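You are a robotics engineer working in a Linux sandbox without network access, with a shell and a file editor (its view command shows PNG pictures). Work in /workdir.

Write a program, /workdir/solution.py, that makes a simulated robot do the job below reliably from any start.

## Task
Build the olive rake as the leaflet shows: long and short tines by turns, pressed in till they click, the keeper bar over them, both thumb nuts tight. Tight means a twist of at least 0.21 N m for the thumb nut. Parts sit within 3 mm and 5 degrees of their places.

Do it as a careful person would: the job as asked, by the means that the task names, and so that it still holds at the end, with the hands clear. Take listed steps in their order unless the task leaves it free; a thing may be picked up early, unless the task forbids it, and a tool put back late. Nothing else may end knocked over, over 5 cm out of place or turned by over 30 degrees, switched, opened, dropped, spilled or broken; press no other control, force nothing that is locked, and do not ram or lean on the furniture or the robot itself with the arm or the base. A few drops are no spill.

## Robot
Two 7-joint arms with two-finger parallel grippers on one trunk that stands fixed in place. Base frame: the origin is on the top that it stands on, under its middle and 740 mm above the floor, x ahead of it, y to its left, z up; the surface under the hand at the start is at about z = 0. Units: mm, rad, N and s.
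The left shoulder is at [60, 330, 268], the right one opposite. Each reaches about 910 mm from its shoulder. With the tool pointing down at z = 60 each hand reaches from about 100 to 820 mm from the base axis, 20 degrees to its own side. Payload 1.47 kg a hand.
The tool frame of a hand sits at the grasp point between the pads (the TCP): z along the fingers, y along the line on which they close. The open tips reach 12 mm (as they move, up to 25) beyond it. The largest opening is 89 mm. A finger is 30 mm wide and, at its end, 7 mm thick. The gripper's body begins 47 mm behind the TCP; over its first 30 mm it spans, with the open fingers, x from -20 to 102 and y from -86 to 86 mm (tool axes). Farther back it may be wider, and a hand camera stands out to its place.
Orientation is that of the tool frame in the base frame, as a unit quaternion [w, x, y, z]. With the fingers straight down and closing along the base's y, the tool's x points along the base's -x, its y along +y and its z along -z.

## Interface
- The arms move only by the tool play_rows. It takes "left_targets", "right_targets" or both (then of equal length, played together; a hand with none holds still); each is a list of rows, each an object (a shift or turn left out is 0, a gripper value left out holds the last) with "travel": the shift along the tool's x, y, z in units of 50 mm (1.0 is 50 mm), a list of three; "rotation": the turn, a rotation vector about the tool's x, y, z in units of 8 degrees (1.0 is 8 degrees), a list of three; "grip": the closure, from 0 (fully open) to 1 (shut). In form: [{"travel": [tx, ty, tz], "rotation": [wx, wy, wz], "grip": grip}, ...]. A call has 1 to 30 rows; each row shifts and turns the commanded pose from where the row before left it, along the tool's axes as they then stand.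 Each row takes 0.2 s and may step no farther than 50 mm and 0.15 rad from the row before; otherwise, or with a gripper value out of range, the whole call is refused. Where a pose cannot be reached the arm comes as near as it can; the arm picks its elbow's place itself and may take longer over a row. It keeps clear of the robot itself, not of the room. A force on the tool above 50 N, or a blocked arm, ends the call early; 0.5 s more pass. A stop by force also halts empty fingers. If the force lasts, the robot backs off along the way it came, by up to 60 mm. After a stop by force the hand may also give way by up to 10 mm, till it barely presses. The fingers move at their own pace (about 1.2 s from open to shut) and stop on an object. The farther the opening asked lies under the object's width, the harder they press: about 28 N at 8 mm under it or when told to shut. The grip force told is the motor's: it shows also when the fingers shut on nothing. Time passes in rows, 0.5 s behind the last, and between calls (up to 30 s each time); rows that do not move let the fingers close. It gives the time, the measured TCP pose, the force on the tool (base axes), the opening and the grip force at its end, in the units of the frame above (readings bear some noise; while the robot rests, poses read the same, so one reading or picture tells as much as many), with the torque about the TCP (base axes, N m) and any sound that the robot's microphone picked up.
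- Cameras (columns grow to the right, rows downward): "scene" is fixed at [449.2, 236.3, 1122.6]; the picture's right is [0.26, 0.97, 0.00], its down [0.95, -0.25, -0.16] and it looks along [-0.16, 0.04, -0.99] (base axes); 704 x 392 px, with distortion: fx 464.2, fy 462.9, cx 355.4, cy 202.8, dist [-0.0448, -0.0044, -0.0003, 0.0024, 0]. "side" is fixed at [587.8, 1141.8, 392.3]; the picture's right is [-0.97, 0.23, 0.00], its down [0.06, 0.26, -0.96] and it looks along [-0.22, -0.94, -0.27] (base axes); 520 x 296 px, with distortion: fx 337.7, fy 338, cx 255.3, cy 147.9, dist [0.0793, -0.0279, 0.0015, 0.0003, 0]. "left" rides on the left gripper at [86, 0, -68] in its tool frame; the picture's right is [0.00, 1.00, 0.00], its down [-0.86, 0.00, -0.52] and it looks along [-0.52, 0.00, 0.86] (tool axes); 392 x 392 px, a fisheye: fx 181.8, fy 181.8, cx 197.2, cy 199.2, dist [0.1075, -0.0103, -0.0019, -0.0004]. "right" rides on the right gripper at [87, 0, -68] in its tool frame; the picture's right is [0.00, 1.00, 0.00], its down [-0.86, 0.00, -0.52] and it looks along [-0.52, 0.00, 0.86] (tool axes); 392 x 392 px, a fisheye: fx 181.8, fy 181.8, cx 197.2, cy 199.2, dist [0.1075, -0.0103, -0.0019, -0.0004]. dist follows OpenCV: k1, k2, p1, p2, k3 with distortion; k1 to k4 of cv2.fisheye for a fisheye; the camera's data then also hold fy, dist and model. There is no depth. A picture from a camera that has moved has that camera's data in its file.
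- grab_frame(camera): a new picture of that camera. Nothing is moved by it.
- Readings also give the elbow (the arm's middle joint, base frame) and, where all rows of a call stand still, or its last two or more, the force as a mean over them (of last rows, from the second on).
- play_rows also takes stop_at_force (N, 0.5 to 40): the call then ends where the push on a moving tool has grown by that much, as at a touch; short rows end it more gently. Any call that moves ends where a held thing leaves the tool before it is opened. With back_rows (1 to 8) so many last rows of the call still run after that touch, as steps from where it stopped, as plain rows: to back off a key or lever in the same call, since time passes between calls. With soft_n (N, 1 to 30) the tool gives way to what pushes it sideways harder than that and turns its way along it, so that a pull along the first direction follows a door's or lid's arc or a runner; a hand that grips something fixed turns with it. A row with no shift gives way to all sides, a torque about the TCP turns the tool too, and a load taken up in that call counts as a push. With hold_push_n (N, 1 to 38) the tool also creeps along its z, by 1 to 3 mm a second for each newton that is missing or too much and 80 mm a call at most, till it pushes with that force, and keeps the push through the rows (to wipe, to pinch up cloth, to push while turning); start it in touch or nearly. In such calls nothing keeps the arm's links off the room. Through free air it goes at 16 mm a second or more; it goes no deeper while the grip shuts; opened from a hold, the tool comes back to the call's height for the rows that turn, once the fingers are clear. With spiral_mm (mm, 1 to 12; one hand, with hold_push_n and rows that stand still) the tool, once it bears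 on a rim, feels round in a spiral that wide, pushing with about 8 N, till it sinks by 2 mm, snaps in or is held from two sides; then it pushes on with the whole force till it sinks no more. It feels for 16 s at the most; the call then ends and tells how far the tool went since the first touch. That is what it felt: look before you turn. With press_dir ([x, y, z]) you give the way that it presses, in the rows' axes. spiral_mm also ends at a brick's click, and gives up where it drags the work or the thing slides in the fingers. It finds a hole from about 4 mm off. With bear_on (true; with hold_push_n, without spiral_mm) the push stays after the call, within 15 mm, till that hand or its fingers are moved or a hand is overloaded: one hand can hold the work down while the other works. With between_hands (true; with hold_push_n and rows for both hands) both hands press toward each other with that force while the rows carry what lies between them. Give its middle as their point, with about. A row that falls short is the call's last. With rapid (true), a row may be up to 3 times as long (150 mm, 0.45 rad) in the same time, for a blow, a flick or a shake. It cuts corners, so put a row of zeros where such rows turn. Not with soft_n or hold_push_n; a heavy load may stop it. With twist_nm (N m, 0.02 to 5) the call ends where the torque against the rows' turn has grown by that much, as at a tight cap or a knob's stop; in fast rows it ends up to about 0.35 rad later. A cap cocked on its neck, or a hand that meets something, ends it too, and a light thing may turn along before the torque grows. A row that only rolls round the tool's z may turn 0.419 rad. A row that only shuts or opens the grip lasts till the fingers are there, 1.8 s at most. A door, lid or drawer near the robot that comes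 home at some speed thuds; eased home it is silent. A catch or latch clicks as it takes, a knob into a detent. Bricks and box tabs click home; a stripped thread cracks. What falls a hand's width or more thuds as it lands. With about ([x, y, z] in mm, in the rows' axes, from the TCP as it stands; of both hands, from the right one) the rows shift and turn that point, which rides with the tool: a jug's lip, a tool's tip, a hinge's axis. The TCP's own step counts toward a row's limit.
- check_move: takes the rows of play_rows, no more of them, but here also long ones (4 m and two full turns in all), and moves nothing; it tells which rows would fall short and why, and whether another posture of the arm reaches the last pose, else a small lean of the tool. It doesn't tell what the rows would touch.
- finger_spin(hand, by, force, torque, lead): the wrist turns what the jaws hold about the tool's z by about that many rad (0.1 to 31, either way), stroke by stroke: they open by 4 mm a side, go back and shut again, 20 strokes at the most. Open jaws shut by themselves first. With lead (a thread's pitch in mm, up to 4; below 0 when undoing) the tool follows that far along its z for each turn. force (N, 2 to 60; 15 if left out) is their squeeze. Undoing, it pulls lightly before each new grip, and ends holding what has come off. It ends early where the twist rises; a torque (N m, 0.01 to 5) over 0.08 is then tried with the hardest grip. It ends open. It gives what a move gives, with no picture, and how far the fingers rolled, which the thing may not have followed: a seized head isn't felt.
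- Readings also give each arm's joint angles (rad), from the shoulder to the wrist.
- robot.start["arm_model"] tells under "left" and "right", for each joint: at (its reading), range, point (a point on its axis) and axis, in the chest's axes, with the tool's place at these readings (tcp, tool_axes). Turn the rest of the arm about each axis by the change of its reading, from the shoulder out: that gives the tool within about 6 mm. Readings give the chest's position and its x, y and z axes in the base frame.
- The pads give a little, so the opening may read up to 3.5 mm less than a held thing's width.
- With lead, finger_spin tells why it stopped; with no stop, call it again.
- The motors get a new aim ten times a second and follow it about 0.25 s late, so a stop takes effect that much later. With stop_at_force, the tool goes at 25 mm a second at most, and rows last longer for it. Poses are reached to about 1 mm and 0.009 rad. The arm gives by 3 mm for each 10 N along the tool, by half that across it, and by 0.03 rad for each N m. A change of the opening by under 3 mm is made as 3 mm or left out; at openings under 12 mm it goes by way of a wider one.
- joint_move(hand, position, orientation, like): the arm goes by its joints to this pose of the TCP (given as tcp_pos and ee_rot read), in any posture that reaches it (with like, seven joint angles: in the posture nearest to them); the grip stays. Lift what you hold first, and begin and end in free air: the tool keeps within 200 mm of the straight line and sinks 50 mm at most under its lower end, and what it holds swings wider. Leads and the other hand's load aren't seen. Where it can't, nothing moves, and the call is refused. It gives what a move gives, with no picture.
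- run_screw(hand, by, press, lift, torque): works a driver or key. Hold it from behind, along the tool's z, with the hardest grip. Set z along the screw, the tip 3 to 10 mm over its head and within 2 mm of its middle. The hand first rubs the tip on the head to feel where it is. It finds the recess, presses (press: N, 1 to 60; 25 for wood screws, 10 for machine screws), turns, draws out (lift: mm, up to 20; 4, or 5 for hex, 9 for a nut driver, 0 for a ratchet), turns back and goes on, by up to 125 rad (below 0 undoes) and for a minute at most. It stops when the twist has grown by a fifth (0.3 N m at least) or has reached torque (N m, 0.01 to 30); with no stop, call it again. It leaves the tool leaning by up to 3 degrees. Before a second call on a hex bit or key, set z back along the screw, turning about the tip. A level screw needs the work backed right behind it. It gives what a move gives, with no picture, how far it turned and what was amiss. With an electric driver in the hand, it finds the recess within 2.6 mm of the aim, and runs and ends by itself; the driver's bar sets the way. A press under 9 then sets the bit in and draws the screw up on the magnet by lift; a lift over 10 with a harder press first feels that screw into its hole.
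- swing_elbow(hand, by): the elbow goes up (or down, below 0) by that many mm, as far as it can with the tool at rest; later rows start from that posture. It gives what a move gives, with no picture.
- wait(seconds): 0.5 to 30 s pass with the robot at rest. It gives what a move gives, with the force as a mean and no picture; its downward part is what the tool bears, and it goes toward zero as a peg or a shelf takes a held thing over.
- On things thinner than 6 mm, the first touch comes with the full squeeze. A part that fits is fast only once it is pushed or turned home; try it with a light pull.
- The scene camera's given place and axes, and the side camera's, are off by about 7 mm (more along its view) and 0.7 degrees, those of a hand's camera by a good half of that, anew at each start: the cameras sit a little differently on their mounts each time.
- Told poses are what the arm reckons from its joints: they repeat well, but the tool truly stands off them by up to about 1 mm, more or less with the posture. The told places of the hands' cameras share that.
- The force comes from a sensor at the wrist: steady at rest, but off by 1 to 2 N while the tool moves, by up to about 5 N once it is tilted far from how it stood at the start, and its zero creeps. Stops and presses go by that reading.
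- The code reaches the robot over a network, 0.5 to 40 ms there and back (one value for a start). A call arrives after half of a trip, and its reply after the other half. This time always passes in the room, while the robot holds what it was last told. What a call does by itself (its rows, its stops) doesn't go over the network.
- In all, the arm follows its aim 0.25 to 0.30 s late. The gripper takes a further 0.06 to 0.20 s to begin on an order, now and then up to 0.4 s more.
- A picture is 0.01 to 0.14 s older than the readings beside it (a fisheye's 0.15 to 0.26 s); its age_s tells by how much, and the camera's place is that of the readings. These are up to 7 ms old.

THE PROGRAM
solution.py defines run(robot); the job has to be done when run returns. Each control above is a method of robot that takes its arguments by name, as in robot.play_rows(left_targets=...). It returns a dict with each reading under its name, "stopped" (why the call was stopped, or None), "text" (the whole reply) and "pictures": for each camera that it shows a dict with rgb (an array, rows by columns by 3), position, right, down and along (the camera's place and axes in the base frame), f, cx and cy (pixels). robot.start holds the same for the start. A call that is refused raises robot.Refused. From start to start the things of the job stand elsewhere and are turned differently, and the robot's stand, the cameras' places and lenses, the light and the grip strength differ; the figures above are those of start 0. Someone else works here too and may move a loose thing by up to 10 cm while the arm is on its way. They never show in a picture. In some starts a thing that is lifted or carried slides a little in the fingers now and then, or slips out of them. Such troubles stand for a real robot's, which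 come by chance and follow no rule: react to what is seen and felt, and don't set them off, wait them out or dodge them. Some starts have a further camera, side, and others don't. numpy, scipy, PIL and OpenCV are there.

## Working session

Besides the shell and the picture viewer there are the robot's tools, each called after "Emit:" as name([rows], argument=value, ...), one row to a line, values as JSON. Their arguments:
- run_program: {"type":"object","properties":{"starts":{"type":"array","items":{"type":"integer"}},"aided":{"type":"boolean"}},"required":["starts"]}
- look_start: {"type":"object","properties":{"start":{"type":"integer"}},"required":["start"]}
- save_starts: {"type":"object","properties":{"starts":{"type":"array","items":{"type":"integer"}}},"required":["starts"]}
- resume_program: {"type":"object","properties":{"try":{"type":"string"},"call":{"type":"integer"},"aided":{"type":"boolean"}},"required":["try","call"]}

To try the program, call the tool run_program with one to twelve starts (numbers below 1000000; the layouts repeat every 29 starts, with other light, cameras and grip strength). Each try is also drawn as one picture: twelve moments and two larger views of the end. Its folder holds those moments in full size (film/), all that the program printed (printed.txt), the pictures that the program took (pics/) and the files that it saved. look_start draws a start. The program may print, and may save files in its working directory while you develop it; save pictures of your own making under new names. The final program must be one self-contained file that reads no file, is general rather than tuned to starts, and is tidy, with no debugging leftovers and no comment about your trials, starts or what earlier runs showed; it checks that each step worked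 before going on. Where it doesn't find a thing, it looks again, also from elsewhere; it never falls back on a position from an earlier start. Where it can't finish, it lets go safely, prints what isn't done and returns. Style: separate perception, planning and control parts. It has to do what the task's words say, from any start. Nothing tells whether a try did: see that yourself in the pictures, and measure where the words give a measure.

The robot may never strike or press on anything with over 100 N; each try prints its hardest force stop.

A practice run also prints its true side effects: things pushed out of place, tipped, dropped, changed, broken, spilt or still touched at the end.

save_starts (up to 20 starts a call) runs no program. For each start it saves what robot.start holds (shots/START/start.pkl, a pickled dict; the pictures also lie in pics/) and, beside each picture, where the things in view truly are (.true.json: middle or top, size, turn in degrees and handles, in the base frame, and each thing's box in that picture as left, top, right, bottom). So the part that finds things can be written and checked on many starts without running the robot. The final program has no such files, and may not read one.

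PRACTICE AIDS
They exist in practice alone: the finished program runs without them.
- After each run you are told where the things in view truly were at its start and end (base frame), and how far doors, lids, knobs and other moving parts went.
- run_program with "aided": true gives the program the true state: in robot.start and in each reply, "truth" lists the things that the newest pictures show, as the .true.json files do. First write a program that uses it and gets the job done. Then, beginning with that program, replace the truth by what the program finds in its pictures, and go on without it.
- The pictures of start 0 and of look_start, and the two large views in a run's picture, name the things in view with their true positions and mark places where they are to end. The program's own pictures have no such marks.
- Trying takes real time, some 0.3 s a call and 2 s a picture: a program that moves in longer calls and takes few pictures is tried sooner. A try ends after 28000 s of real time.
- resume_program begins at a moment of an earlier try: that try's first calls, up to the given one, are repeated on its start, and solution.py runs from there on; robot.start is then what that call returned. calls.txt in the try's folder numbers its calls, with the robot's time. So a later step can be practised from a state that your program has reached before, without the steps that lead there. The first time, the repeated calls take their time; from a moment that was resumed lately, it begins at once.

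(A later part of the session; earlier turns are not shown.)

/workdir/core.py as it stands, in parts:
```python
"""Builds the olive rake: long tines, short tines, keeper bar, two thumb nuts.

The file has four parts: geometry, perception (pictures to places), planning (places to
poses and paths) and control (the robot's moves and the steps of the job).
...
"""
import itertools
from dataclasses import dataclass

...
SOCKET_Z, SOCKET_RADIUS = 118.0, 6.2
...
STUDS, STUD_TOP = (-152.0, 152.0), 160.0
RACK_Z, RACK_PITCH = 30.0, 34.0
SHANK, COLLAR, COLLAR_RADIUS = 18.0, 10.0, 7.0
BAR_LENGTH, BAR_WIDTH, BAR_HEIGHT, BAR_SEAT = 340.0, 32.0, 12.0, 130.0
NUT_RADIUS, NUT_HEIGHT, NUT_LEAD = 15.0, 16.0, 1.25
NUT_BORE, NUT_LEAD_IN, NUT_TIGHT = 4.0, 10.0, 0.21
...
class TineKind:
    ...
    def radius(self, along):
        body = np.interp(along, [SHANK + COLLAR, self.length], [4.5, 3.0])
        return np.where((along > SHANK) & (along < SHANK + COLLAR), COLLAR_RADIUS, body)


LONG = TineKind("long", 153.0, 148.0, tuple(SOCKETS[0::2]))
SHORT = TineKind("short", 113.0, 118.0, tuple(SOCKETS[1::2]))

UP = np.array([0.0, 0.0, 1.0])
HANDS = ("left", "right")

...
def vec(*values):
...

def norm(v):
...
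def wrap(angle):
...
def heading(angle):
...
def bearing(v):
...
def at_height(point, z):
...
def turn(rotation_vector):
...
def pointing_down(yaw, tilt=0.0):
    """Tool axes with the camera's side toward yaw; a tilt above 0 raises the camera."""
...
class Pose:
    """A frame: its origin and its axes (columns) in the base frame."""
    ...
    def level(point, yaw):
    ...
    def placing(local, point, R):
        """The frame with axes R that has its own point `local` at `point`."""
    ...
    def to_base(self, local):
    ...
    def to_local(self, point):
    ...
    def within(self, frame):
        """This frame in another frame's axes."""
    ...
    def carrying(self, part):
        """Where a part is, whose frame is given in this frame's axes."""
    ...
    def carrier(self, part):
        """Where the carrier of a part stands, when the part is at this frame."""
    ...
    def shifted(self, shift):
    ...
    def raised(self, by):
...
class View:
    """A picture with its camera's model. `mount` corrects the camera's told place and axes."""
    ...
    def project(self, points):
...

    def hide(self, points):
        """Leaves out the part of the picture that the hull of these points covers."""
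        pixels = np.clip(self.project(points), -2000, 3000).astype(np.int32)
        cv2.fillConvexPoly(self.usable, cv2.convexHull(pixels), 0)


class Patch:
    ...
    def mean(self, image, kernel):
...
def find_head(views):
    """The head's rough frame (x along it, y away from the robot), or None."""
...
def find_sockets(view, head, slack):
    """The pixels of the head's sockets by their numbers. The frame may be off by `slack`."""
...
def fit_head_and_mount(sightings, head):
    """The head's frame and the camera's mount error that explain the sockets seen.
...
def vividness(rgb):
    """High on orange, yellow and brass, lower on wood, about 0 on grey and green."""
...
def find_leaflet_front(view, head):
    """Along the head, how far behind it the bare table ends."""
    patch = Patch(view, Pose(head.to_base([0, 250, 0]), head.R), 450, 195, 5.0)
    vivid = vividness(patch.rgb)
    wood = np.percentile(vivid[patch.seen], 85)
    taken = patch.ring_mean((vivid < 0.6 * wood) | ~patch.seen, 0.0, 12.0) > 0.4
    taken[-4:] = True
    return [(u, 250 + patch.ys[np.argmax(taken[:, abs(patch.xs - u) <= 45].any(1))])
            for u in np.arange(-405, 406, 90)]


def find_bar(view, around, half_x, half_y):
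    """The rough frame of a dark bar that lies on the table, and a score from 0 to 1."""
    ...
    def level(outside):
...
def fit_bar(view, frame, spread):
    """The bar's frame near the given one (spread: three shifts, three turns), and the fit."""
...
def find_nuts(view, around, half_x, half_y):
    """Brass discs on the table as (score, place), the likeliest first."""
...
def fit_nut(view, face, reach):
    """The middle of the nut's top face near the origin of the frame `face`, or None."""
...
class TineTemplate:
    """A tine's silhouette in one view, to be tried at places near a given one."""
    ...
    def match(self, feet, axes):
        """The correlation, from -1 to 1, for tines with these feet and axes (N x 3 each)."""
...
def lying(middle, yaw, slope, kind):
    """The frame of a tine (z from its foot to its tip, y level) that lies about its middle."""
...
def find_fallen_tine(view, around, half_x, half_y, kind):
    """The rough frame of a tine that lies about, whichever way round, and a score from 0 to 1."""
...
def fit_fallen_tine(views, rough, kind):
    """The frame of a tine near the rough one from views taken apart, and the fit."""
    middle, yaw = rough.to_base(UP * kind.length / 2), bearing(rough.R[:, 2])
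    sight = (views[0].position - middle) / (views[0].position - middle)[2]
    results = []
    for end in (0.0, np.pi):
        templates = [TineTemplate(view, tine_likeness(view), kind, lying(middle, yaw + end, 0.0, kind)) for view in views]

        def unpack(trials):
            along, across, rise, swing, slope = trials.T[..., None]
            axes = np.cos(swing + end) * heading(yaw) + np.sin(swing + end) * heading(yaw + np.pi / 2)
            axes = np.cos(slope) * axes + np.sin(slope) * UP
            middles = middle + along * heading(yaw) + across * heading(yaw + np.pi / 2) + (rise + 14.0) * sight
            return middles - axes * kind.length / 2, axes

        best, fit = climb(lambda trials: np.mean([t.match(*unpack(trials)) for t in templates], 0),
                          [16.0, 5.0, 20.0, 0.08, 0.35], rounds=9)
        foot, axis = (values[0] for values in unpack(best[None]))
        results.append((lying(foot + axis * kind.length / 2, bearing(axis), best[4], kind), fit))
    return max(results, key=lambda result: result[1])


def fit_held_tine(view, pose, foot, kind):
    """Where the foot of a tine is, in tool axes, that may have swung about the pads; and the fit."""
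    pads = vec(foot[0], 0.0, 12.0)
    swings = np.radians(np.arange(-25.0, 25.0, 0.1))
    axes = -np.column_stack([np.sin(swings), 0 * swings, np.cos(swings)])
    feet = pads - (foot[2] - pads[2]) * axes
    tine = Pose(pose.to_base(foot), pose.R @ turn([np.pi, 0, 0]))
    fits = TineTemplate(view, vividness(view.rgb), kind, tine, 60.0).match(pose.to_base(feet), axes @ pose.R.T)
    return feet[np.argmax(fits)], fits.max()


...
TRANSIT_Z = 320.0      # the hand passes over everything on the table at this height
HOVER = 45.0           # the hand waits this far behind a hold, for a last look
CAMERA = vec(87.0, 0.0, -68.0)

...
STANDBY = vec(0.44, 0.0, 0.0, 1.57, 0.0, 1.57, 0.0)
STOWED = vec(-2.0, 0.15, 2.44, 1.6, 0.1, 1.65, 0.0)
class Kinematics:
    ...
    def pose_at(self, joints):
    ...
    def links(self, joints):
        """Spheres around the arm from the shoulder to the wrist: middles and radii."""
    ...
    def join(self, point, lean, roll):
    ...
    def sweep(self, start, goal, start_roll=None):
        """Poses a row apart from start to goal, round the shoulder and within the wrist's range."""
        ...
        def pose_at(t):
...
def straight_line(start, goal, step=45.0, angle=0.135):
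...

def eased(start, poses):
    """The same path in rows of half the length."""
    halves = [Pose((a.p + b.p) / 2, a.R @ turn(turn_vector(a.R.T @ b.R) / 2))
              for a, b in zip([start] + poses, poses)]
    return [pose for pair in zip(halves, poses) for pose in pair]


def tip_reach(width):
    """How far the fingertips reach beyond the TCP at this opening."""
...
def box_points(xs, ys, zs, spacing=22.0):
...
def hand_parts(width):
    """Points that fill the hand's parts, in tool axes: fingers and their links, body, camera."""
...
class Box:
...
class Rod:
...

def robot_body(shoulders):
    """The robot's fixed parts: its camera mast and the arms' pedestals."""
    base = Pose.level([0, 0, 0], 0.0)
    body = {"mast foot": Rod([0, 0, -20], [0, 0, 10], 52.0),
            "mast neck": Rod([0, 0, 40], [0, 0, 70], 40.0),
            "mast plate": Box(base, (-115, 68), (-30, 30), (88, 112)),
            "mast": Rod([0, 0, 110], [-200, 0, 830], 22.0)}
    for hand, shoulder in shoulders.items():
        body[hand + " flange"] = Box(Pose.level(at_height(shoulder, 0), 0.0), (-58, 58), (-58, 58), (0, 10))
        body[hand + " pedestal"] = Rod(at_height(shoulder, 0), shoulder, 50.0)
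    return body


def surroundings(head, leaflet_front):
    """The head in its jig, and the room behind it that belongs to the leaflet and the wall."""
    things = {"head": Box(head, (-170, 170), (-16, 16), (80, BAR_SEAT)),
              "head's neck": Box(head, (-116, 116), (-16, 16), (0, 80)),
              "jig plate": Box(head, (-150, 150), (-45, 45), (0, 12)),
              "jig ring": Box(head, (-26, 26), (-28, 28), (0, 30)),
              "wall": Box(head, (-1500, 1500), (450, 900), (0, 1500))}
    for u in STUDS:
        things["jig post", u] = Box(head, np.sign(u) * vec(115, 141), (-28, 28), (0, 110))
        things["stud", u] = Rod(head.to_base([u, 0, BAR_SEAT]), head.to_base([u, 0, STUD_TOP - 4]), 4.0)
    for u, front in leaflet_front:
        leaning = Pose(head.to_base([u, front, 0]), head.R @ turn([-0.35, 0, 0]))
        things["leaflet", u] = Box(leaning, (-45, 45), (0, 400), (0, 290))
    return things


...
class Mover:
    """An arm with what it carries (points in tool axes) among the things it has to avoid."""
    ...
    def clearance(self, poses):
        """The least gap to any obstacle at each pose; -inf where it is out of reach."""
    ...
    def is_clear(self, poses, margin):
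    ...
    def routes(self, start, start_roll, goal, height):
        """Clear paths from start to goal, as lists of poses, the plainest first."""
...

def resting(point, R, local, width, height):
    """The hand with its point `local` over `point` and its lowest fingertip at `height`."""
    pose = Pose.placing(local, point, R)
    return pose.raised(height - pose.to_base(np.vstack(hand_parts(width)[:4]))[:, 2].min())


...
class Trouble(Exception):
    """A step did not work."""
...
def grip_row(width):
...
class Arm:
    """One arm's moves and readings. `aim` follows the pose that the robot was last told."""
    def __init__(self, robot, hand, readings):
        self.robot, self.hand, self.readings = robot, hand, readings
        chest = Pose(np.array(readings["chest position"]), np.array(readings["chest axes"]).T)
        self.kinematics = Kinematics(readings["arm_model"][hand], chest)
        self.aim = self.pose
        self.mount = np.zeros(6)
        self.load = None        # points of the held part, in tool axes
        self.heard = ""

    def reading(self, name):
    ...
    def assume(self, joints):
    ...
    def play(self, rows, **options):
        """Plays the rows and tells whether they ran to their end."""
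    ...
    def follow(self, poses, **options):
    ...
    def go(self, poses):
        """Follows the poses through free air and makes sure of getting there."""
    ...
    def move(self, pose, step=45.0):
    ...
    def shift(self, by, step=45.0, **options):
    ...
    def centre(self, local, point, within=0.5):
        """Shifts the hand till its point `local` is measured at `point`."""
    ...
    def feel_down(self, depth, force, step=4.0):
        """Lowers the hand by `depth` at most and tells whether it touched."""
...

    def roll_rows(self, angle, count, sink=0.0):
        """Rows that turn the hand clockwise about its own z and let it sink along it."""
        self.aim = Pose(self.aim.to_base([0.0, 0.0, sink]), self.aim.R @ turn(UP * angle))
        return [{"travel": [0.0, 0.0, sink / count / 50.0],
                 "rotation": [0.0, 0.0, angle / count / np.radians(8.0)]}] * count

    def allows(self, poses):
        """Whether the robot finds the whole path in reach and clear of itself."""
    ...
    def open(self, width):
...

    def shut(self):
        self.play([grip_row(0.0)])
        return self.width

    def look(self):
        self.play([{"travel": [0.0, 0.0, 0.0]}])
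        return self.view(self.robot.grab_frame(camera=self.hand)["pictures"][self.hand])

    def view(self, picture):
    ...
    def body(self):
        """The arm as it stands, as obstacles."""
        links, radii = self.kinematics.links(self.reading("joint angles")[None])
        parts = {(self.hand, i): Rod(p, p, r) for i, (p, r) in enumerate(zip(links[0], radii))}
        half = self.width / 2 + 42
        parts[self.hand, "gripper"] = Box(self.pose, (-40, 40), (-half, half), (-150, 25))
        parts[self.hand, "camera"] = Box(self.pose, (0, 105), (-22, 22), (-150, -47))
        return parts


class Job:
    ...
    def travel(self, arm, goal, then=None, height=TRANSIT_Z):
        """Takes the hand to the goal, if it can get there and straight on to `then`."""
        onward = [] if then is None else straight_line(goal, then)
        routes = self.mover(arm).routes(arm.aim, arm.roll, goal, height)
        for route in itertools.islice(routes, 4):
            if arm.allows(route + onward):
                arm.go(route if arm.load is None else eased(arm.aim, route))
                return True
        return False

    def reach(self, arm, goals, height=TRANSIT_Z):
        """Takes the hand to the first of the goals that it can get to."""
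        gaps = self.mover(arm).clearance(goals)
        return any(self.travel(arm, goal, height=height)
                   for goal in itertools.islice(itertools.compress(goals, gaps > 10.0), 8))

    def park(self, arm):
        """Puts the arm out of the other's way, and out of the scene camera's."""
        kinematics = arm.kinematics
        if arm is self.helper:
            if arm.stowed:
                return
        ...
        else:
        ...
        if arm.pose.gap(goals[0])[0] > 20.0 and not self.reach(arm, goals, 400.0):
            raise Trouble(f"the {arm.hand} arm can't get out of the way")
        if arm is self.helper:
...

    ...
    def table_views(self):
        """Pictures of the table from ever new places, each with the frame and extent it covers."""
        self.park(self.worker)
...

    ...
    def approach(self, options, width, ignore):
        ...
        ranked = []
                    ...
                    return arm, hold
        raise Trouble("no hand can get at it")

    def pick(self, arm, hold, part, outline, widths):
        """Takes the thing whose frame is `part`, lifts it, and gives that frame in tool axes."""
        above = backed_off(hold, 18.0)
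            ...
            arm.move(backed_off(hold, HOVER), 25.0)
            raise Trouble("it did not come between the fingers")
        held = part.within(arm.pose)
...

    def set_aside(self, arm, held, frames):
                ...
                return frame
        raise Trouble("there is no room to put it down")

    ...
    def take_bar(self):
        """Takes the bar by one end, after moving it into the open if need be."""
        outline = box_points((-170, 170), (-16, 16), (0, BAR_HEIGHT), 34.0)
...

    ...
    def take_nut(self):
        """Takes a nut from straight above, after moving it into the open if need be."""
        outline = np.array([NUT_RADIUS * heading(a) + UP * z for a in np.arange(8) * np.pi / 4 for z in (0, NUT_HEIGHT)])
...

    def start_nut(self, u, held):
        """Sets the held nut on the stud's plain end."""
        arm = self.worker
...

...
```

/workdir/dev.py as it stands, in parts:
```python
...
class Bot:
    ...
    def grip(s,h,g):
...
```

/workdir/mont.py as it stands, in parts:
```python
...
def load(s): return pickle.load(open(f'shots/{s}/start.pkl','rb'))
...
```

```bash
cd /workdir && python - <<'E'
import re
p='src/e_plan.py';s=open(p).read()

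s=s.replace('''HOVER = 45.0           # the hand waits this far behind a hold, for a last look
''','''CARRY_Z = 45.0         # a part is carried this low as far as it can be
HOVER = 45.0           # the hand waits this far behind a hold, for a last look
''')

a=s.index('def robot_body(');b=s.index('def surroundings(')
s=s[:a]+'''def robot_body(shoulders):
    """The robot's fixed parts: its camera mast and the arms' pedestals."""
    base = Pose.level([0, 0, 0], 0.0)
    body = {"mast foot": Rod([0, 0, -20], [0, 0, 10], 52.0),
            "mast neck": Rod([0, 0, 40], [0, 0, 70], 40.0),
            "mast plate": Box(base, (-115, 68), (-30, 30), (88, 112)),
            "mast": Rod([0, 0, 110], [-200, 0, 830], 22.0)}
    for hand, shoulder in shoulders.items():
        foot = Pose.level(at_height(shoulder, 0), 0.0)
        body[hand + " flange"] = Box(foot, (-58, 58), (-58, 58), (0, 10))
        body[hand + " pedestal"] = Rod(foot.p, shoulder, 50.0)
    return body


'''+s[b:]
s=s.replace('things["jig post", u]','things[f"jig post {u}"]').replace('things["stud", u]','things[f"stud {u}"]').replace('things["leaflet", u]','things[f"leaflet {u}"]')

a=s.index('def resting(')
s=s[:a].rstrip()+'''

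    def low_routes(self, start, start_roll, goal, head):
        """Clear paths to a goal by the head that stay low till they are beside it."""
        margin = min(12.0, self.clearance([start, goal]).min() - 2.0)
        (from_u, _, _), (u, n, _) = head.to_local([start.p, goal.p])
        drop = goal.to_base(self.shape)[:, 2].min() - CARRY_Z
        for out, lane in [(0, -75), (0, -95), (70, -75), (90, -20)] if margin > 0.0 else []:
            beside = goal.shifted(head.R @ vec(out * np.sign(u), lane - n, 0.0))
            low, lane_u = beside.raised(-drop), u + out * np.sign(u)
            for via_u in (lane_u, 190.0 * np.sign(from_u), from_u):
                via = low.shifted((via_u - lane_u) * head.R[:, 0])
                path = self.kinematics.sweep(start, via, start_roll) + through([via, low, beside, goal])
                if self.is_clear(path, margin):
                    yield path


def viewing_poses(target, distance, yaws, slant):
    """Poses in which the hand's camera sees the target past the fingers, as (cost, pose)."""
    poses = []
    for yaw, tilt, aside in itertools.product(yaws, (0.0, -0.35, 0.35), (0.0, -0.5, 0.5)):
        sight = vec(-np.sin(slant), aside, np.cos(slant))
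        pose = Pose.placing(CAMERA + distance * sight / norm(sight), target, pointing_down(yaw, tilt))
        poses.append((600 * abs(tilt) + 600 * abs(aside), pose))
    return poses


def tap_offsets(count):
    """Places round an aim at which to feel for a hole, more of them along x than across."""
    grid = [(2.4 * (i + j % 2 / 2), 2.1 * j) for i in range(-6, 6) for j in range(-3, 4)]
    return np.array(sorted(grid, key=lambda offset: np.hypot(offset[0], 1.5 * offset[1]))[:count])


def backed_off(pose, by):
    return pose.shifted(-by * pose.R[:, 2])


def fingertip_height(pose, width):
    return pose.to_base(np.vstack(hand_parts(width)[:4]))[:, 2].min()


def resting(point, R, local, width, height):
    """The hand with its point `local` over `point` and its lowest fingertip at `height`."""
    pose = Pose.placing(local, point, R)
    return pose.raised(height - fingertip_height(pose, width))


def nut_holds(place, shoulder):
    """Ways to take a nut off the table by its rim, as (cost, pose)."""
    holds = []
    for tilt, roll in itertools.product((0, -14, 14, -27, 30, 45), range(-150, 151, 15)):
        R = pointing_down(bearing(place - shoulder) + np.radians(roll), np.radians(tilt))
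        pad = vec(-np.clip(0.4 * tilt, -8, 8), 0.0, 20.0)
        cost = (20 + 0.3 * abs(tilt) if tilt else 0) + 0.02 * abs(roll)
        holds.append((cost, resting(place, R, pad, 2 * NUT_RADIUS, 3.0 if tilt else 5.5)))
    return holds


def bar_holds(bar, offsets, tilts):
    """Ways to take the bar by its sides, so far from its middle, as (cost, pose)."""
    holds = []
    for end, offset, tilt in itertools.product((0.0, np.pi), offsets, tilts):
        R = pointing_down(bar.yaw + end, np.radians(tilt))
        pad = vec(0.0, 0.0, tip_reach(BAR_WIDTH))
        cost = 0.5 * abs(tilt - tilts[0]) + 0.1 * abs(offset - offsets[0])
        holds.append((cost, resting(bar.p + offset * heading(bar.yaw + end), R, pad, BAR_WIDTH, 1.5)))
    return holds


def tine_in_tool(along, slant, end, depth=8.0):
    """A tine's frame in tool axes, when the fingers lie across it and slant toward its foot."""
    R = turn([0.0, np.pi / 2 + np.radians(slant), 0.0]) @ turn(UP * end)
    hand = Pose.placing(UP * (tip_reach(TINE_OPENING) - depth), UP * along, R)
    return Pose.level([0, 0, 0], 0.0).within(hand)


def tine_holds(tine, grips):
    """Ways to take a fallen tine, for grips (cost, along, slant, end), as (cost, pose)."""
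    holds = []
    for (cost, *grip), lean, depth in itertools.product(grips, (0, -12, 12, -24, 24), (8.0, 4.0, 1.0)):
        pose = Pose(tine.p, tine.R @ turn(UP * np.radians(lean))).carrier(tine_in_tool(*grip, depth))
        pose = pose.raised(max(0.0, 0.3 - fingertip_height(pose, TINE_OPENING)))
        x, _, z = pose.to_local(tine.to_base(np.outer(grip[0] + np.arange(-20, 16), UP))).T
        on_pads = np.sum((abs(x) < 15.0) & (z < tip_reach(TINE_OPENING)))
        if on_pads >= 5:
            holds.append((cost + abs(lean) + 2 * (8.0 - depth), pose))
    return holds


def standing_poses(held, feet):
    """The hand's poses that have the held tine upright at one of the feet, as (foot, pose)."""
    return [(foot, Pose.level(foot, yaw).carrier(held))
            for foot in feet for yaw in np.arange(24) * np.pi / 12]


'''
s=s.replace('''def eased(start, poses):''','''def through(corners):
    """Straight lines from corner to corner."""
    return [pose for a, b in zip(corners, corners[1:]) if a.gap(b)[0] > 0.1 for pose in straight_line(a, b)]


def eased(start, poses):''')
s=s.replace('''CAMERA = vec(87.0''','''TINE_OPENING, NUT_OPENING, BAR_OPENING = 22.0, 44.0, 50.0
CAMERA = vec(87.0''')
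open(p,'w').write(s)

p='src/b_view.py';s=open(p).read()
s=s.replace('''    def hide(self, points):''','''    def shows(self, point):
        col, row = np.round(self.project(point)).astype(int)
        rows, cols = self.usable.shape
        return 0 <= row < rows and 0 <= col < cols and self.usable[row, col] > 0

    def hide(self, points):''')
open(p,'w').write(s)

p='src/d_tine.py';s=open(p).read()
a=s.index('def fit_held_tine')
s=s[:a]+'''def settled(tine, kind):
    """The frame of a tine that lies flat on its collar and tip, if this one nearly does."""
    collar = SHANK + COLLAR / 2
    slope = (3.0 - COLLAR_RADIUS) / (kind.length - 3.0 - collar)
    height = COLLAR_RADIUS + slope * (kind.length / 2 - collar)
    middle = at_height(tine.to_base(UP * kind.length / 2), height)
    flat = lying(middle, bearing(tine.R[:, 2]), slope, kind)
    ends = np.outer([0.0, kind.length], UP)
    above = (tine.to_base(ends) - flat.to_base(ends))[:, 2]
    return flat if above.max() < 6.0 else tine.raised(max(0.0, -above.min()))


def fit_held_tine(view, pose, held, kind):
    """The frame, in tool axes, of a hanging tine that may have swung about the pads; and the fit."""
    pads = vec(held.p[0], 0.0, 12.0)
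    swings = turn(np.outer(np.radians(np.arange(-25.0, 25.0, 0.1)), [0, 1, 0]))
    feet, axes = pads + swings @ (held.p - pads), swings @ held.R
    template = TineTemplate(view, vividness(view.rgb), kind, pose.carrying(held), 60.0)
    fits = template.match(pose.to_base(feet), axes[:, :, 2] @ pose.R.T)
    best = np.argmax(fits)
    return Pose(feet[best], axes[best]), fits[best]


'''
s=s.replace('''    return max(results, key=lambda result: result[1])
''','''    tine, fit = max(results, key=lambda result: result[1])
    return settled(tine, kind), fit
''')
open(p,'w').write(s)

p='src/h_arm.py';s=open(p).read()
s=s.replace('''        self.load = None        # points of the held part, in tool axes
''','''        self.load = None        # points of the held part, in tool axes
        self.taken_at = None    # the pose in which it was taken
''')
s=s.replace('''    def roll_rows(self, angle''','''    def feel_in(self, tip, mouth, depth, taps, step=4.0):
        """Lowers the held part's point `tip` into an opening, trying round about if it meets the rim."""
        sideways = self.aim.R[:, 1]
        for offset in tap_offsets(taps) @ [np.cross(sideways, UP), sideways]:
            self.centre(tip, mouth + offset + UP * 10.0)
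            self.feel_down(10.0 + depth + 5.0, 4.0, step)
            sunk = mouth[2] - self.pose.to_base(tip)[2]
            if sunk > 5.5:
                return
            self.shift(UP * (10.0 + sunk), 8.0)
        raise Trouble("it does not go into its place")

    def push_till_click(self, limit):
        """Pushes down harder and harder, then eases off. Tells whether a click was heard."""
        for push in [5.0] + [2.0] * int(limit / 3.3):
            if "snap" in self.heard or self.reading("wrist_force")[2] > limit:
                break
            self.shift(-UP * push, 2.5)
        self.follow(straight_line(self.aim, self.pose, 5.0))
        return "snap" in self.heard

    def roll_rows(self, angle''')
s=s.replace('''    def shut(self):
        self.play([grip_row(0.0)])
        return self.width
''','''    def shut(self):
        self.play([grip_row(0.0)])
        return self.width

    def hold(self, points):
        """Notes that the fingers have a thing with this outline (base frame)."""
        self.load, self.taken_at = self.pose.to_local(points), self.pose
''')
s=s.replace('''        parts = {(self.hand, i): Rod(p, p, r) for i, (p, r) in enumerate(zip(links[0], radii))}
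        half = self.width / 2 + 42
        parts[self.hand, "gripper"] = Box(self.pose, (-40, 40), (-half, half), (-150, 25))
        parts[self.hand, "camera"] = Box(self.pose, (0, 105), (-22, 22), (-150, -47))
''','''        parts = {f"link {i}": Rod(p, p, r) for i, (p, r) in enumerate(zip(links[0], radii))}
        half = self.width / 2 + 42
        parts["gripper"] = Box(self.pose, (-40, 40), (-half, half), (-150, 25))
        parts["camera"] = Box(self.pose, (0, 105), (-22, 22), (-150, -47))
''')
open(p,'w').write(s)
E
rm src/j_job.py src/k_loose.py
cat > src/j_bench.py <<'E'
class Bench:
    """Both arms and what is known of the table: getting about, looking, picking, putting down."""

    def __init__(self, robot):
        self.robot = robot
        readings = dict(robot.start)
        self.arms = [Arm(robot, hand, readings) for hand in HANDS]
        self.fixed = robot_body({arm.hand: arm.kinematics.shoulder for arm in self.arms})
        self.loose_bar, self.loose_nuts = None, []
        self.head, self.racks = None, {}
        self.worker = self.helper = self.busy = None

    # ---- what stands where -------------------------------------------------------------

    def note_tine(self, foot, kind):
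        self.fixed[f"tine {foot}"] = Rod(foot, foot + UP * (kind.length - 4), 4.5)

    def forget_tine(self, foot):
        self.fixed.pop(f"tine {foot}", None)

    def vacant_slots(self):
        return [foot for feet in self.racks.values() for foot in feet if f"tine {foot}" not in self.fixed]

    def things(self):
        things = dict(self.fixed)
        for number, place in enumerate(self.loose_nuts):
            things[f"loose nut {number}"] = Rod(place, place + UP * 2.0, NUT_RADIUS + 2.0)
        if self.loose_bar is not None:
            things["loose bar"] = Box(self.loose_bar, *BAR_EXTENT)
        return things

    def on_free_table(self, point, margin):
        u, n, _ = self.head.to_local(point)
        gap = min(thing.distance(at_height(point, 8.0)) for thing in self.fixed.values())
        return abs(u) < 650 and n > -390 and gap > margin

    def note_loose_things(self, view, around, half_x, half_y):
        """Renews what is known of the bar and the nuts in the part of the table that the view shows."""
        def covered(place):
            return view.shows(place) and np.all(abs(around.to_local(place)[:2]) < (half_x, half_y))

        nuts = [place for score, place in find_nuts(view, around, half_x, half_y)
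                if score > 0.35 and self.on_free_table(place, 8.0)]
        self.loose_nuts = [place for place in self.loose_nuts if not covered(place)] + nuts[:2]
        if "set bar" not in self.fixed:
            bar, score = find_bar(view, around, half_x, half_y)
            if score > 0.3 and self.on_free_table(bar.p, 5.0):
                self.loose_bar = bar
            elif self.loose_bar is not None and covered(self.loose_bar.p):
                self.loose_bar = None

    # ---- getting about -----------------------------------------------------------------

    def other(self, arm):
        return self.arms[1 - self.arms.index(arm)]

    def mover(self, arm, width=None, loaded=True):
        shape = hand_parts(arm.width if width is None else width)
        if loaded and arm.load is not None:
            shape.append(arm.load)
        idle_arm = self.other(arm).body() if self.other(arm) is not self.busy else {}
        return Mover(arm.kinematics, arm.hand, np.vstack(shape), {**self.things(), **idle_arm})

    def take_route(self, arm, routes, onward=()):
        for route in itertools.islice(routes, 4):
            if arm.allows(route + list(onward)):
                arm.go(route if arm.load is None else eased(arm.aim, route))
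                return True
        return False

    def travel(self, arm, goal, then=None, height=TRANSIT_Z):
        """Takes the hand to the goal, if it can get there and straight on to `then`."""
        return self.take_route(arm, self.mover(arm).routes(arm.aim, arm.roll, goal, height),
                               [] if then is None else straight_line(goal, then))

    def reach(self, arm, goals, height=TRANSIT_Z):
        """Takes the hand to the first of the goals that it can get to."""
        mover = self.mover(arm)
        roomy = (goal for first in range(0, len(goals), 40)
                 for goal, gap in zip(goals[first:], mover.clearance(goals[first:first + 40])) if gap > 10.0)
        return any(self.travel(arm, goal, height=height) for goal in itertools.islice(roomy, 8))

    def carry(self, goals):
        """Takes the held part to one of the goals by the head, low if it can, and gives that goal."""
        arm, mover = self.worker, self.mover(self.worker)
        for goal in goals:
            if self.take_route(arm, mover.low_routes(arm.aim, arm.roll, goal, self.head)):
                return goal
        for goal in goals:
            if self.travel(arm, goal, height=TRANSIT_Z + 15.0):
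                return goal
        raise Trouble("there is no way to carry it to the head")

    def park(self, arm):
        """Puts the arm out of the other's way, and out of the scene camera's."""
        if arm.stowed:
            return
        kinematics = arm.kinematics
        if arm is self.helper:
            goals = [kinematics.pose_at(STANDBY)]
        else:
            places = [at_height(kinematics.shoulder + 320 * heading(angle), z) for z in (400.0, 340.0)
                      for angle in np.radians((45, 65)) * np.sign(kinematics.shoulder[1])]
            goals = [kinematics.join(place, np.zeros(3), roll) for place in places for roll in (0.0, 1.2, -1.2)]
        if arm.pose.gap(goals[0])[0] > 20.0 and not self.reach(arm, goals, 400.0):
            raise Trouble(f"the {arm.hand} arm can't get out of the way")
        if arm is self.helper:
            arm.assume(STOWED)

    def use(self, arm):
        """Makes this the arm at work, with the other one parked."""
        if self.busy is not arm:
            self.busy = self.other(arm)
            self.park(self.busy)
            self.busy = arm
        if arm.stowed:
            arm.assume(STANDBY)

    def draw_back(self, arm):
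        """Takes the hand straight out of close quarters."""
        way = -arm.aim.R[:, 2] if arm.load is None else UP
        poses = [arm.aim.shifted(way * by) for by in np.arange(0.0, 201.0, 20.0)]
        gaps = np.minimum(self.mover(arm).clearance(poses), 14.0)
        gaps[0] -= 100.0 * (fingertip_height(arm.aim, arm.width) < 15.0)
        if np.argmax(gaps) > 0:
            arm.follow(straight_line(arm.aim, poses[np.argmax(gaps)], 15.0))

    # ---- looking -----------------------------------------------------------------------

    def masked(self, view, owner=None):
        """The view without the known things that could be taken for a loose part."""
        for name, thing in self.fixed.items():
            if name.startswith(("mast", "head", "set bar", "tine", "leaflet")):
                for points in thing.outline():
                    view.hide(points)
        for arm in self.arms:
            if arm is not owner:
                for part in hand_parts(arm.width):
                    view.hide(arm.pose.to_base(part))
        return view

    def look_from_afar(self):
        return self.masked(View(self.robot.grab_frame(camera="scene")["pictures"]["scene"]))

    def look_at(self, target, distance, side=None, yaws=None, slant=0.25):
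        """A picture of the target from that far, from above or from about `side`; or None."""
        arm = self.worker
        self.use(arm)
        if yaws is None:
            yaws = bearing(target - arm.kinematics.shoulder) + np.radians(np.arange(-140, 141, 20))
        screens = [thing for thing in self.fixed.values() if thing.distance(target) > 0.0]
        goals = []
        for cost, pose in viewing_poses(target, distance, yaws, slant):
            sight = pose.to_base(CAMERA) - target
            off = 0.0 if side is None else norm(sight / distance - side / norm(side))
            line = target + np.outer(np.linspace(0.0, 1.0, 30), sight)
            if off < 0.4 and all(thing.distance(line).min() > 0.0 for thing in screens):
                way, angle = arm.pose.gap(pose)
                goals.append((cost + 2000 * off + way + 100 * angle, pose))
        goals.sort(key=lambda goal: goal[0])
        return self.masked(arm.look(), arm) if self.reach(arm, [pose for _, pose in goals]) else None

    def look_closely(self, place, distances):
        """A picture of the place from the first of these distances that can be had, or None."""
        return next(filter(None, (self.look_at(place, distance) for distance in distances)), None)

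    def table_views(self, near=None):
        """Pictures of the table from ever new places, each with the frame and extent it covers."""
        places = [self.head.to_base([u, n, 0]) for u, n in [
            (-170, -170), (170, -170), (380, -130), (-380, -130), (0, -100), (250, 80), (-250, 80),
            (330, -280), (-330, -280), (0, 100), (520, 0), (-520, 0)]]
        if near is None:
            places.insert(0, None)
        else:
            places = [at_height(near, 0.0), None] + sorted(places, key=lambda place: norm(place - near))
        for place in places:
            if place is None:
                self.use(self.worker)
                self.park(self.worker)
                sight = self.look_from_afar(), self.head, 650, 390
            else:
                sight = self.look_at(place, 400), Pose(place, self.head.R), 300, 300
            if sight[0] is not None:
                self.note_loose_things(*sight)
                yield sight

    # ---- picking and putting down ------------------------------------------------------

    def approach(self, options, width, least_gap=3.0):
        """Takes a hand to just behind the best of the holds, given as (cost, arm, pose)."""
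        ranked = []
        for arm in self.arms:
            own = [(cost, pose) for cost, owner, pose in options if owner is arm]
            if own:
                mover = self.mover(arm, width)
                gaps = np.minimum(*(mover.clearance([backed_off(pose, by) for _, pose in own])
                                    for by in (0.0, HOVER)))
                ranked += [(cost - 1.5 * min(gap, 22.0), arm, pose)
                           for (cost, pose), gap in zip(own, gaps) if gap > least_gap]
        ranked.sort(key=lambda option: option[0])
        for arm in dict.fromkeys(arm for _, arm, _ in ranked):
            self.use(arm)
            arm.open(width)
            for hold in [pose for _, owner, pose in ranked if owner is arm][:25]:
                if self.travel(arm, backed_off(hold, HOVER), hold):
                    return arm, hold
        raise Trouble("no hand can get at it")

    def pick(self, arm, hold, part, outline, widths, beyond=0.0):
        """Takes the thing whose frame is `part`, lifts it, and gives that frame in tool axes."""
        opening, near = arm.width, backed_off(hold, 18.0)
        arm.move(near, 25.0)
        arm.centre(np.zeros(3), near.p)
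        arm.shift(backed_off(hold, -beyond).p - near.p, 3.0, stop_at_force=5.0)
        if arm.pose.gap(hold)[0] > 3.5 + beyond or not widths[0] < arm.shut() < widths[1]:
            arm.open(opening)
            arm.move(backed_off(hold, HOVER), 25.0)
            raise Trouble("it did not come between the fingers")
        held = part.within(arm.pose)
        held.p[1] = 0.0
        arm.hold(arm.pose.carrying(held).to_base(outline))
        arm.shift(UP * 8.0, 4.0)
        arm.shift(backed_off(hold, HOVER).p - hold.p, 12.0)
        return held

    def set_aside(self, arm):
        """Puts the held thing down on the open table, lying as it was taken, and gives the place."""
        things, middle = self.things().values(), arm.load.mean(0)
        shoulder = at_height(self.worker.kinematics.shoulder, 0.0)
        places = [self.head.to_base([u, n, 0]) for u in range(-300, 301, 40) for n in (-115, -150, -190, -240)]
        places = [place for place in places if 290 < norm(place - shoulder) < 520
                  and min(thing.distance(place + UP * 10) for thing in things) > 60]
        places.sort(key=lambda place: norm(place - arm.pose.to_base(middle)))
        rests = []
        for yaws, place in itertools.product([(0.0, np.pi), (-np.pi / 2, np.pi / 2)], places):
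            for yaw in yaws:
                R = turn(UP * (self.head.yaw + yaw - arm.taken_at.yaw)) @ arm.taken_at.R
                rest = Pose.placing(middle, place, R)
                rests.append(rest.raised(-rest.to_base(arm.load)[:, 2].min()))
        gaps = self.mover(arm).clearance([rest.raised(15.0) for rest in rests])
        for rest in itertools.islice(itertools.compress(rests, gaps > 25.0), 12):
            if self.travel(arm, rest.raised(HOVER), rest.raised(2.0)):
                self.put_down(arm)
                return at_height(rest.to_base(middle), 0.0)
        raise Trouble("there is no room to put it down")

    def put_down(self, arm):
        """Lowers the held thing till it bears on something, and lets go of it."""
        arm.feel_down(arm.pose.to_base(arm.load)[:, 2].min() + 6.0, 3.0)
        arm.open(arm.width + 14.0)
        arm.follow(straight_line(arm.aim, backed_off(arm.aim, HOVER), 25.0))

    def free_hand(self):
        """After a mishap: gets the hand clear and empty. Gives the place where its load went."""
        arm = self.busy
        if arm is None:
            return None
        try:
            self.draw_back(arm)
            if arm.load is not None:
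                return self.set_aside(arm)
        except Trouble:
            if arm.load is not None:
                with contextlib.suppress(Lost):
                    self.put_down(arm)
        return at_height(arm.pose.p, 0.0)


E
cat > src/k_survey.py <<'E'
class Step:
    """A step of the job. attempt() does it or raises Trouble, and may then be called again."""
    name, attempts = "", 6

    def __init__(self, bench):
        self.bench = bench
        self.near = None        # about where its part was left

    def attempt(self):
        raise NotImplementedError

    def carry_out(self):
        for _ in range(self.attempts):
            try:
                self.attempt()
                return True
            except (Trouble, self.bench.robot.Refused) as trouble:
                print(f"{self.name}: {trouble}")
                self.near = self.bench.free_hand()
        return False


class Survey(Step):
    """Finds the head, the racks and the leaflet, and learns how the worker's camera sits."""
    name, attempts = "finding the head and the racks", 2

    def attempt(self):
        bench = self.bench
        self.locate_head()
        self.calibrate(bench.worker)
        bench.fixed.update(surroundings(bench.head, find_leaflet_front(bench.worker.look(), bench.head)))
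        racks = dict(self.find_rack(side) for side in (-1, 1))
        if len(racks) < 2:
            raise Trouble("the racks can't be told apart")
        bench.racks = racks
        del bench.fixed["racks"]
        for kind, feet in racks.items():
            (u0, n, _), (u1, _, _) = bench.head.to_local([feet[0], feet[-1]])
            bench.fixed[f"{kind.name} rack"] = Box(bench.head, (min(u0, u1) - 30, max(u0, u1) + 30),
                                                   (n - 22, n + 22), (0, RACK_Z))
            for foot in feet:
                bench.note_tine(foot, kind)

    def overviews(self):
        """Sets of pictures of the whole table, from new places each time."""
        bench, pictures = self.bench, self.bench.robot.start["pictures"]
        if bench.head is None:
            yield [arm.view(pictures[arm.hand]) for arm in bench.arms] + [View(pictures["scene"])]
        for roll in (1.5, 0.0, -1.5):
            for arm in bench.arms:
                side = np.sign(arm.kinematics.shoulder[1])
                bench.reach(arm, [arm.kinematics.join(at_height(arm.pose.p, 420.0), np.zeros(3), side * roll)])
            yield [arm.look() for arm in bench.arms] + [View(bench.look_from_afar().picture)]

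    def locate_head(self):
        bench = self.bench
        head = next(filter(None, map(find_head, self.overviews())), None)
        if head is None:
            raise Trouble("the rake head is not to be seen")
        bench.head = head
        bench.worker, bench.helper = sorted(bench.arms, key=lambda arm: head.to_local(arm.kinematics.shoulder)[1])
        bench.fixed.update(surroundings(head, [(u, 60.0) for u in LEAFLET_STRIPS]))
        bench.fixed["racks"] = Box(head, (-450, 450), (-40, 20), (0, 170))

    def calibrate(self, arm):
        """Looks at the sockets from several sides, to learn the head's place and the camera's."""
        bench, sightings = self.bench, []
        bench.use(arm)
        arm.open(TINE_OPENING)
        for turned, u, z in [(90, 0, 390), (180, -150, 285), (90, -110, 285), (90, 110, 285), (0, 150, 285),
                             (0, 0, 370), (45, 60, 300), (135, -60, 300), (90, 60, 320), (90, -60, 320)]:
            R = pointing_down(bench.head.yaw + np.radians(turned))
            if not bench.reach(arm, [Pose.placing(CAMERA, bench.head.to_base([u, 0, z]), R)]):
                continue
            view = arm.look()
            if not sightings:
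                bench.head = find_head([view]) or bench.head
            found = find_sockets(view, bench.head, 4.0 if sightings else 16.0)
            if len(found) >= (5 if sightings else 10):
                sightings.append((view.picture, found))
                bench.head, arm.mount, misfit = fit_head_and_mount(sightings, bench.head)
                if len(sightings) >= 6 and misfit < 0.8:
                    return
        raise Trouble("the head's sockets can't be measured")

    def find_rack(self, side):
        """Looks at a rack from behind, so that the bare table is the tines' background."""
        head = self.bench.head
        for distance, off in [(260, 0.0), (300, 0.5), (300, -0.5), (380, 0.0)]:
            yaws = head.yaw + np.pi / 2 + off + vec(0.0, 0.3, -0.3, 0.6, -0.6)
            view = self.bench.look_at(head.to_base([side * 315, -10, 60]), distance, yaws=yaws, slant=0.35)
            rack = view and find_rack(view, head, side)
            if rack:
                return rack
        raise Trouble("a rack of tines is not to be seen")


E
cat > src/l_tines.py <<'E'
class SetTine(Step):
    """Takes one tine from its rack and presses it into its socket. The farthest socket comes first."""

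    def __init__(self, bench, kind, number):
        super().__init__(bench)
        self.kind, self.number = kind, number
        self.name = f"{kind.name} tine {number + 1}"
        self.seat = None        # the place of its foot in the socket
        self.stands = None      # the holes in which it may stand

    def attempt(self):
        bench, kind = self.bench, self.kind
        if self.seat is None:
            slot = bench.racks[kind][self.number]
            sockets = sorted(kind.sockets, reverse=bench.head.to_local(slot)[0] < 0)
            self.seat = bench.head.to_base([sockets[self.number], 0.0, SOCKET_Z - SHANK])
            self.stands = [slot]
        if not self.stands:
            self.stand_up(self.take_fallen())
        foot = self.stands[0]
        try:
            held = self.take(foot)
            if foot is not self.seat:
                self.carry(held)
            self.insert(held)
        except Lost:
            self.stands = [hole for hole in (foot, self.seat)
                           if norm(at_height(bench.worker.pose.p - hole, 0.0)) < 50.0]
            raise

    # ---- the usual way -----------------------------------------------------------------

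    def take(self, foot):
        """Draws the tine out of the hole it stands in and gives its frame in tool axes."""
        bench, arm, kind = self.bench, self.bench.worker, self.kind
        toward_head = bench.head.yaw + (np.pi if bench.head.to_local(foot)[0] > 0 else 0.0)
        hold = Pose(foot + UP * kind.grip, pointing_down(toward_head))
        bench.use(arm)
        arm.open(TINE_OPENING)
        if not bench.travel(arm, Pose(foot + UP * (LONG.length + 38.0), hold.R), hold):
            raise Trouble("there is no way to it")
        blocked = arm.feel_down(arm.aim.p[2] - hold.p[2], 6.0, 5.0)
        self.stands.pop(0)
        bench.forget_tine(foot)
        if not blocked:
            arm.centre(UP * kind.grip, foot, 0.8)
        if blocked or not 3.0 < arm.shut() < 10.0:
            arm.open(TINE_OPENING)
            raise Trouble("it does not stand in its hole")
        held = Pose(arm.pose.to_local(foot) * vec(1, 0, 1), turn([np.pi, 0.0, 0.0]))
        arm.hold(arm.pose.carrying(held).to_base(kind.outline))
        arm.shift(UP * (SHANK + 15.0), 8.0)
        return held

    def carry(self, held):
        """Brings the tine over its socket, after a look at how it hangs."""
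        bench, arm, kind = self.bench, self.bench.worker, self.kind
        foot = at_height(self.seat, max(SOCKET_Z + 24.0, TINE_TOP + 37.0 - kind.grip))
        over = Pose.placing(held.p, foot, arm.aim.R)
        bench.carry([over.shifted(-45.0 * bench.head.R[:, 1])])
        seen, fit = fit_held_tine(arm.look(), arm.pose, held, kind)
        if fit > 0.6 and seen.gap(held)[0] > 9.0:
            self.stand_up(seen)
            raise Trouble("it swung in the fingers")
        arm.move(over, 22.0)
        arm.shift(UP * (SOCKET_Z + 24.0 - foot[2]), 22.0)

    def insert(self, held):
        bench, arm = self.bench, self.bench.worker
        arm.heard = ""
        try:
            arm.feel_in(held.p, self.seat + UP * SHANK, SHANK, taps=7)
        except Lost:
            raise
        except Trouble:
            bench.draw_back(arm)
            seen, fit = fit_held_tine(arm.look(), arm.pose, held, self.kind)
            self.stand_up(seen if fit > 0.6 else held)
            raise
        self.stands = [self.seat]
        clicked = arm.push_till_click(30.0)
        arm.open(TINE_OPENING)
        clear = Pose(at_height(self.seat, TINE_TOP + 42.0), arm.aim.R)
        arm.move(clear, 30.0)
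        if not clicked:
            clicked = self.press_on_top()
            arm.move(clear, 30.0)
        if not clicked:
            raise Trouble("it does not click")
        bench.note_tine(self.seat, self.kind)

    def press_on_top(self):
        """Presses the tine home with the shut fingertips, which can push harder than they can hold."""
        arm = self.bench.worker
        arm.shut()
        top = self.seat[2] + self.kind.length + tip_reach(0.0)
        return arm.feel_down(arm.aim.p[2] - top + 5.0, 4.0) and arm.push_till_click(44.0)

    # ---- a tine that has fallen --------------------------------------------------------

    def find_fallen(self):
        bench, kind = self.bench, self.kind
        for sight in bench.table_views(self.near):
            tine, score = find_fallen_tine(*sight, kind)
            middle = tine.to_base(UP * kind.length / 2)
            view = bench.look_closely(middle, (280, 360)) if score > 0.25 else None
            if view is None:
                continue
            around = Pose(at_height(middle, 0.0), bench.head.R)
            tine, score = find_fallen_tine(view, around, 130, 130, kind)
            if score < 0.25:
                continue
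            bench.note_loose_things(view, around, 200, 200)
            middle = tine.to_base(UP * kind.length / 2)
            sides = [bench.look_at(middle, 250, UP + side * 0.6 * tine.R[:, 1]) for side in (-1, 1)]
            tine, fit = fit_fallen_tine([view, *filter(None, sides)], tine, kind)
            if fit > 0.5:
                return tine
        raise Trouble("it is not to be seen")

    def ways_to_stand(self, held):
        """The holes and poses, the roomiest first, in which the worker could stand a tine held so."""
        bench = self.bench
        ways = standing_poses(held, bench.vacant_slots() + [self.seat])
        mover = bench.mover(bench.worker, TINE_OPENING, loaded=False)
        gaps = np.minimum(*(mover.clearance([pose.raised(by) for _, pose in ways]) for by in (0.0, 40.0)))
        costs = [0.02 * bench.worker.pose.gap(pose)[0] + 10 * bench.worker.pose.gap(pose)[1] - min(gap, 20.0)
                 for (_, pose), gap in zip(ways, gaps)]
        return [ways[i] for i in np.argsort(costs) if gaps[i] > 6.0]

    def take_fallen(self):
        """Takes the tine so that it can be stood up, after moving it into the open if need be."""
        bench, kind = self.bench, self.kind
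        near_tip = kind.length - 20.0
        good = [(0.5 * abs(slant - 20), near_tip, slant, end) for slant in (20, 10, 33) for end in (0.0, np.pi)
                if self.ways_to_stand(tine_in_tool(near_tip, slant, end))]
        any_grip = [(50 + 0.5 * abs(slant), along, slant, end) for along in np.linspace(48.0, near_tip, 4)
                    for slant in (0, 25, -25, 40) for end in (0.0, np.pi)]
        for _ in range(3):
            tine = self.find_fallen()
            best = [(cost, bench.worker, pose) for cost, pose in tine_holds(tine, good)]
            others = [(cost + 30 * (arm is bench.helper), arm, pose)
                      for arm in bench.arms for cost, pose in tine_holds(tine, any_grip)]
            arm, hold = bench.approach(best + others, TINE_OPENING, least_gap=0.5)
            held = bench.pick(arm, hold, tine, kind.outline, (3.0, 15.0), beyond=2.0)
            if any(hold is pose for _, _, pose in best):
                return squared(held)
            self.near = bench.set_aside(arm)
        raise Trouble("it can't be taken by its tip")

    def stand_up(self, held):
        """Stands the held tine in a vacant hole, from where it can be taken the usual way."""
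        bench, arm = self.bench, self.bench.worker
        for foot, pose in self.ways_to_stand(held)[:10]:
            if bench.travel(arm, pose.raised(SHANK + 22.0), pose):
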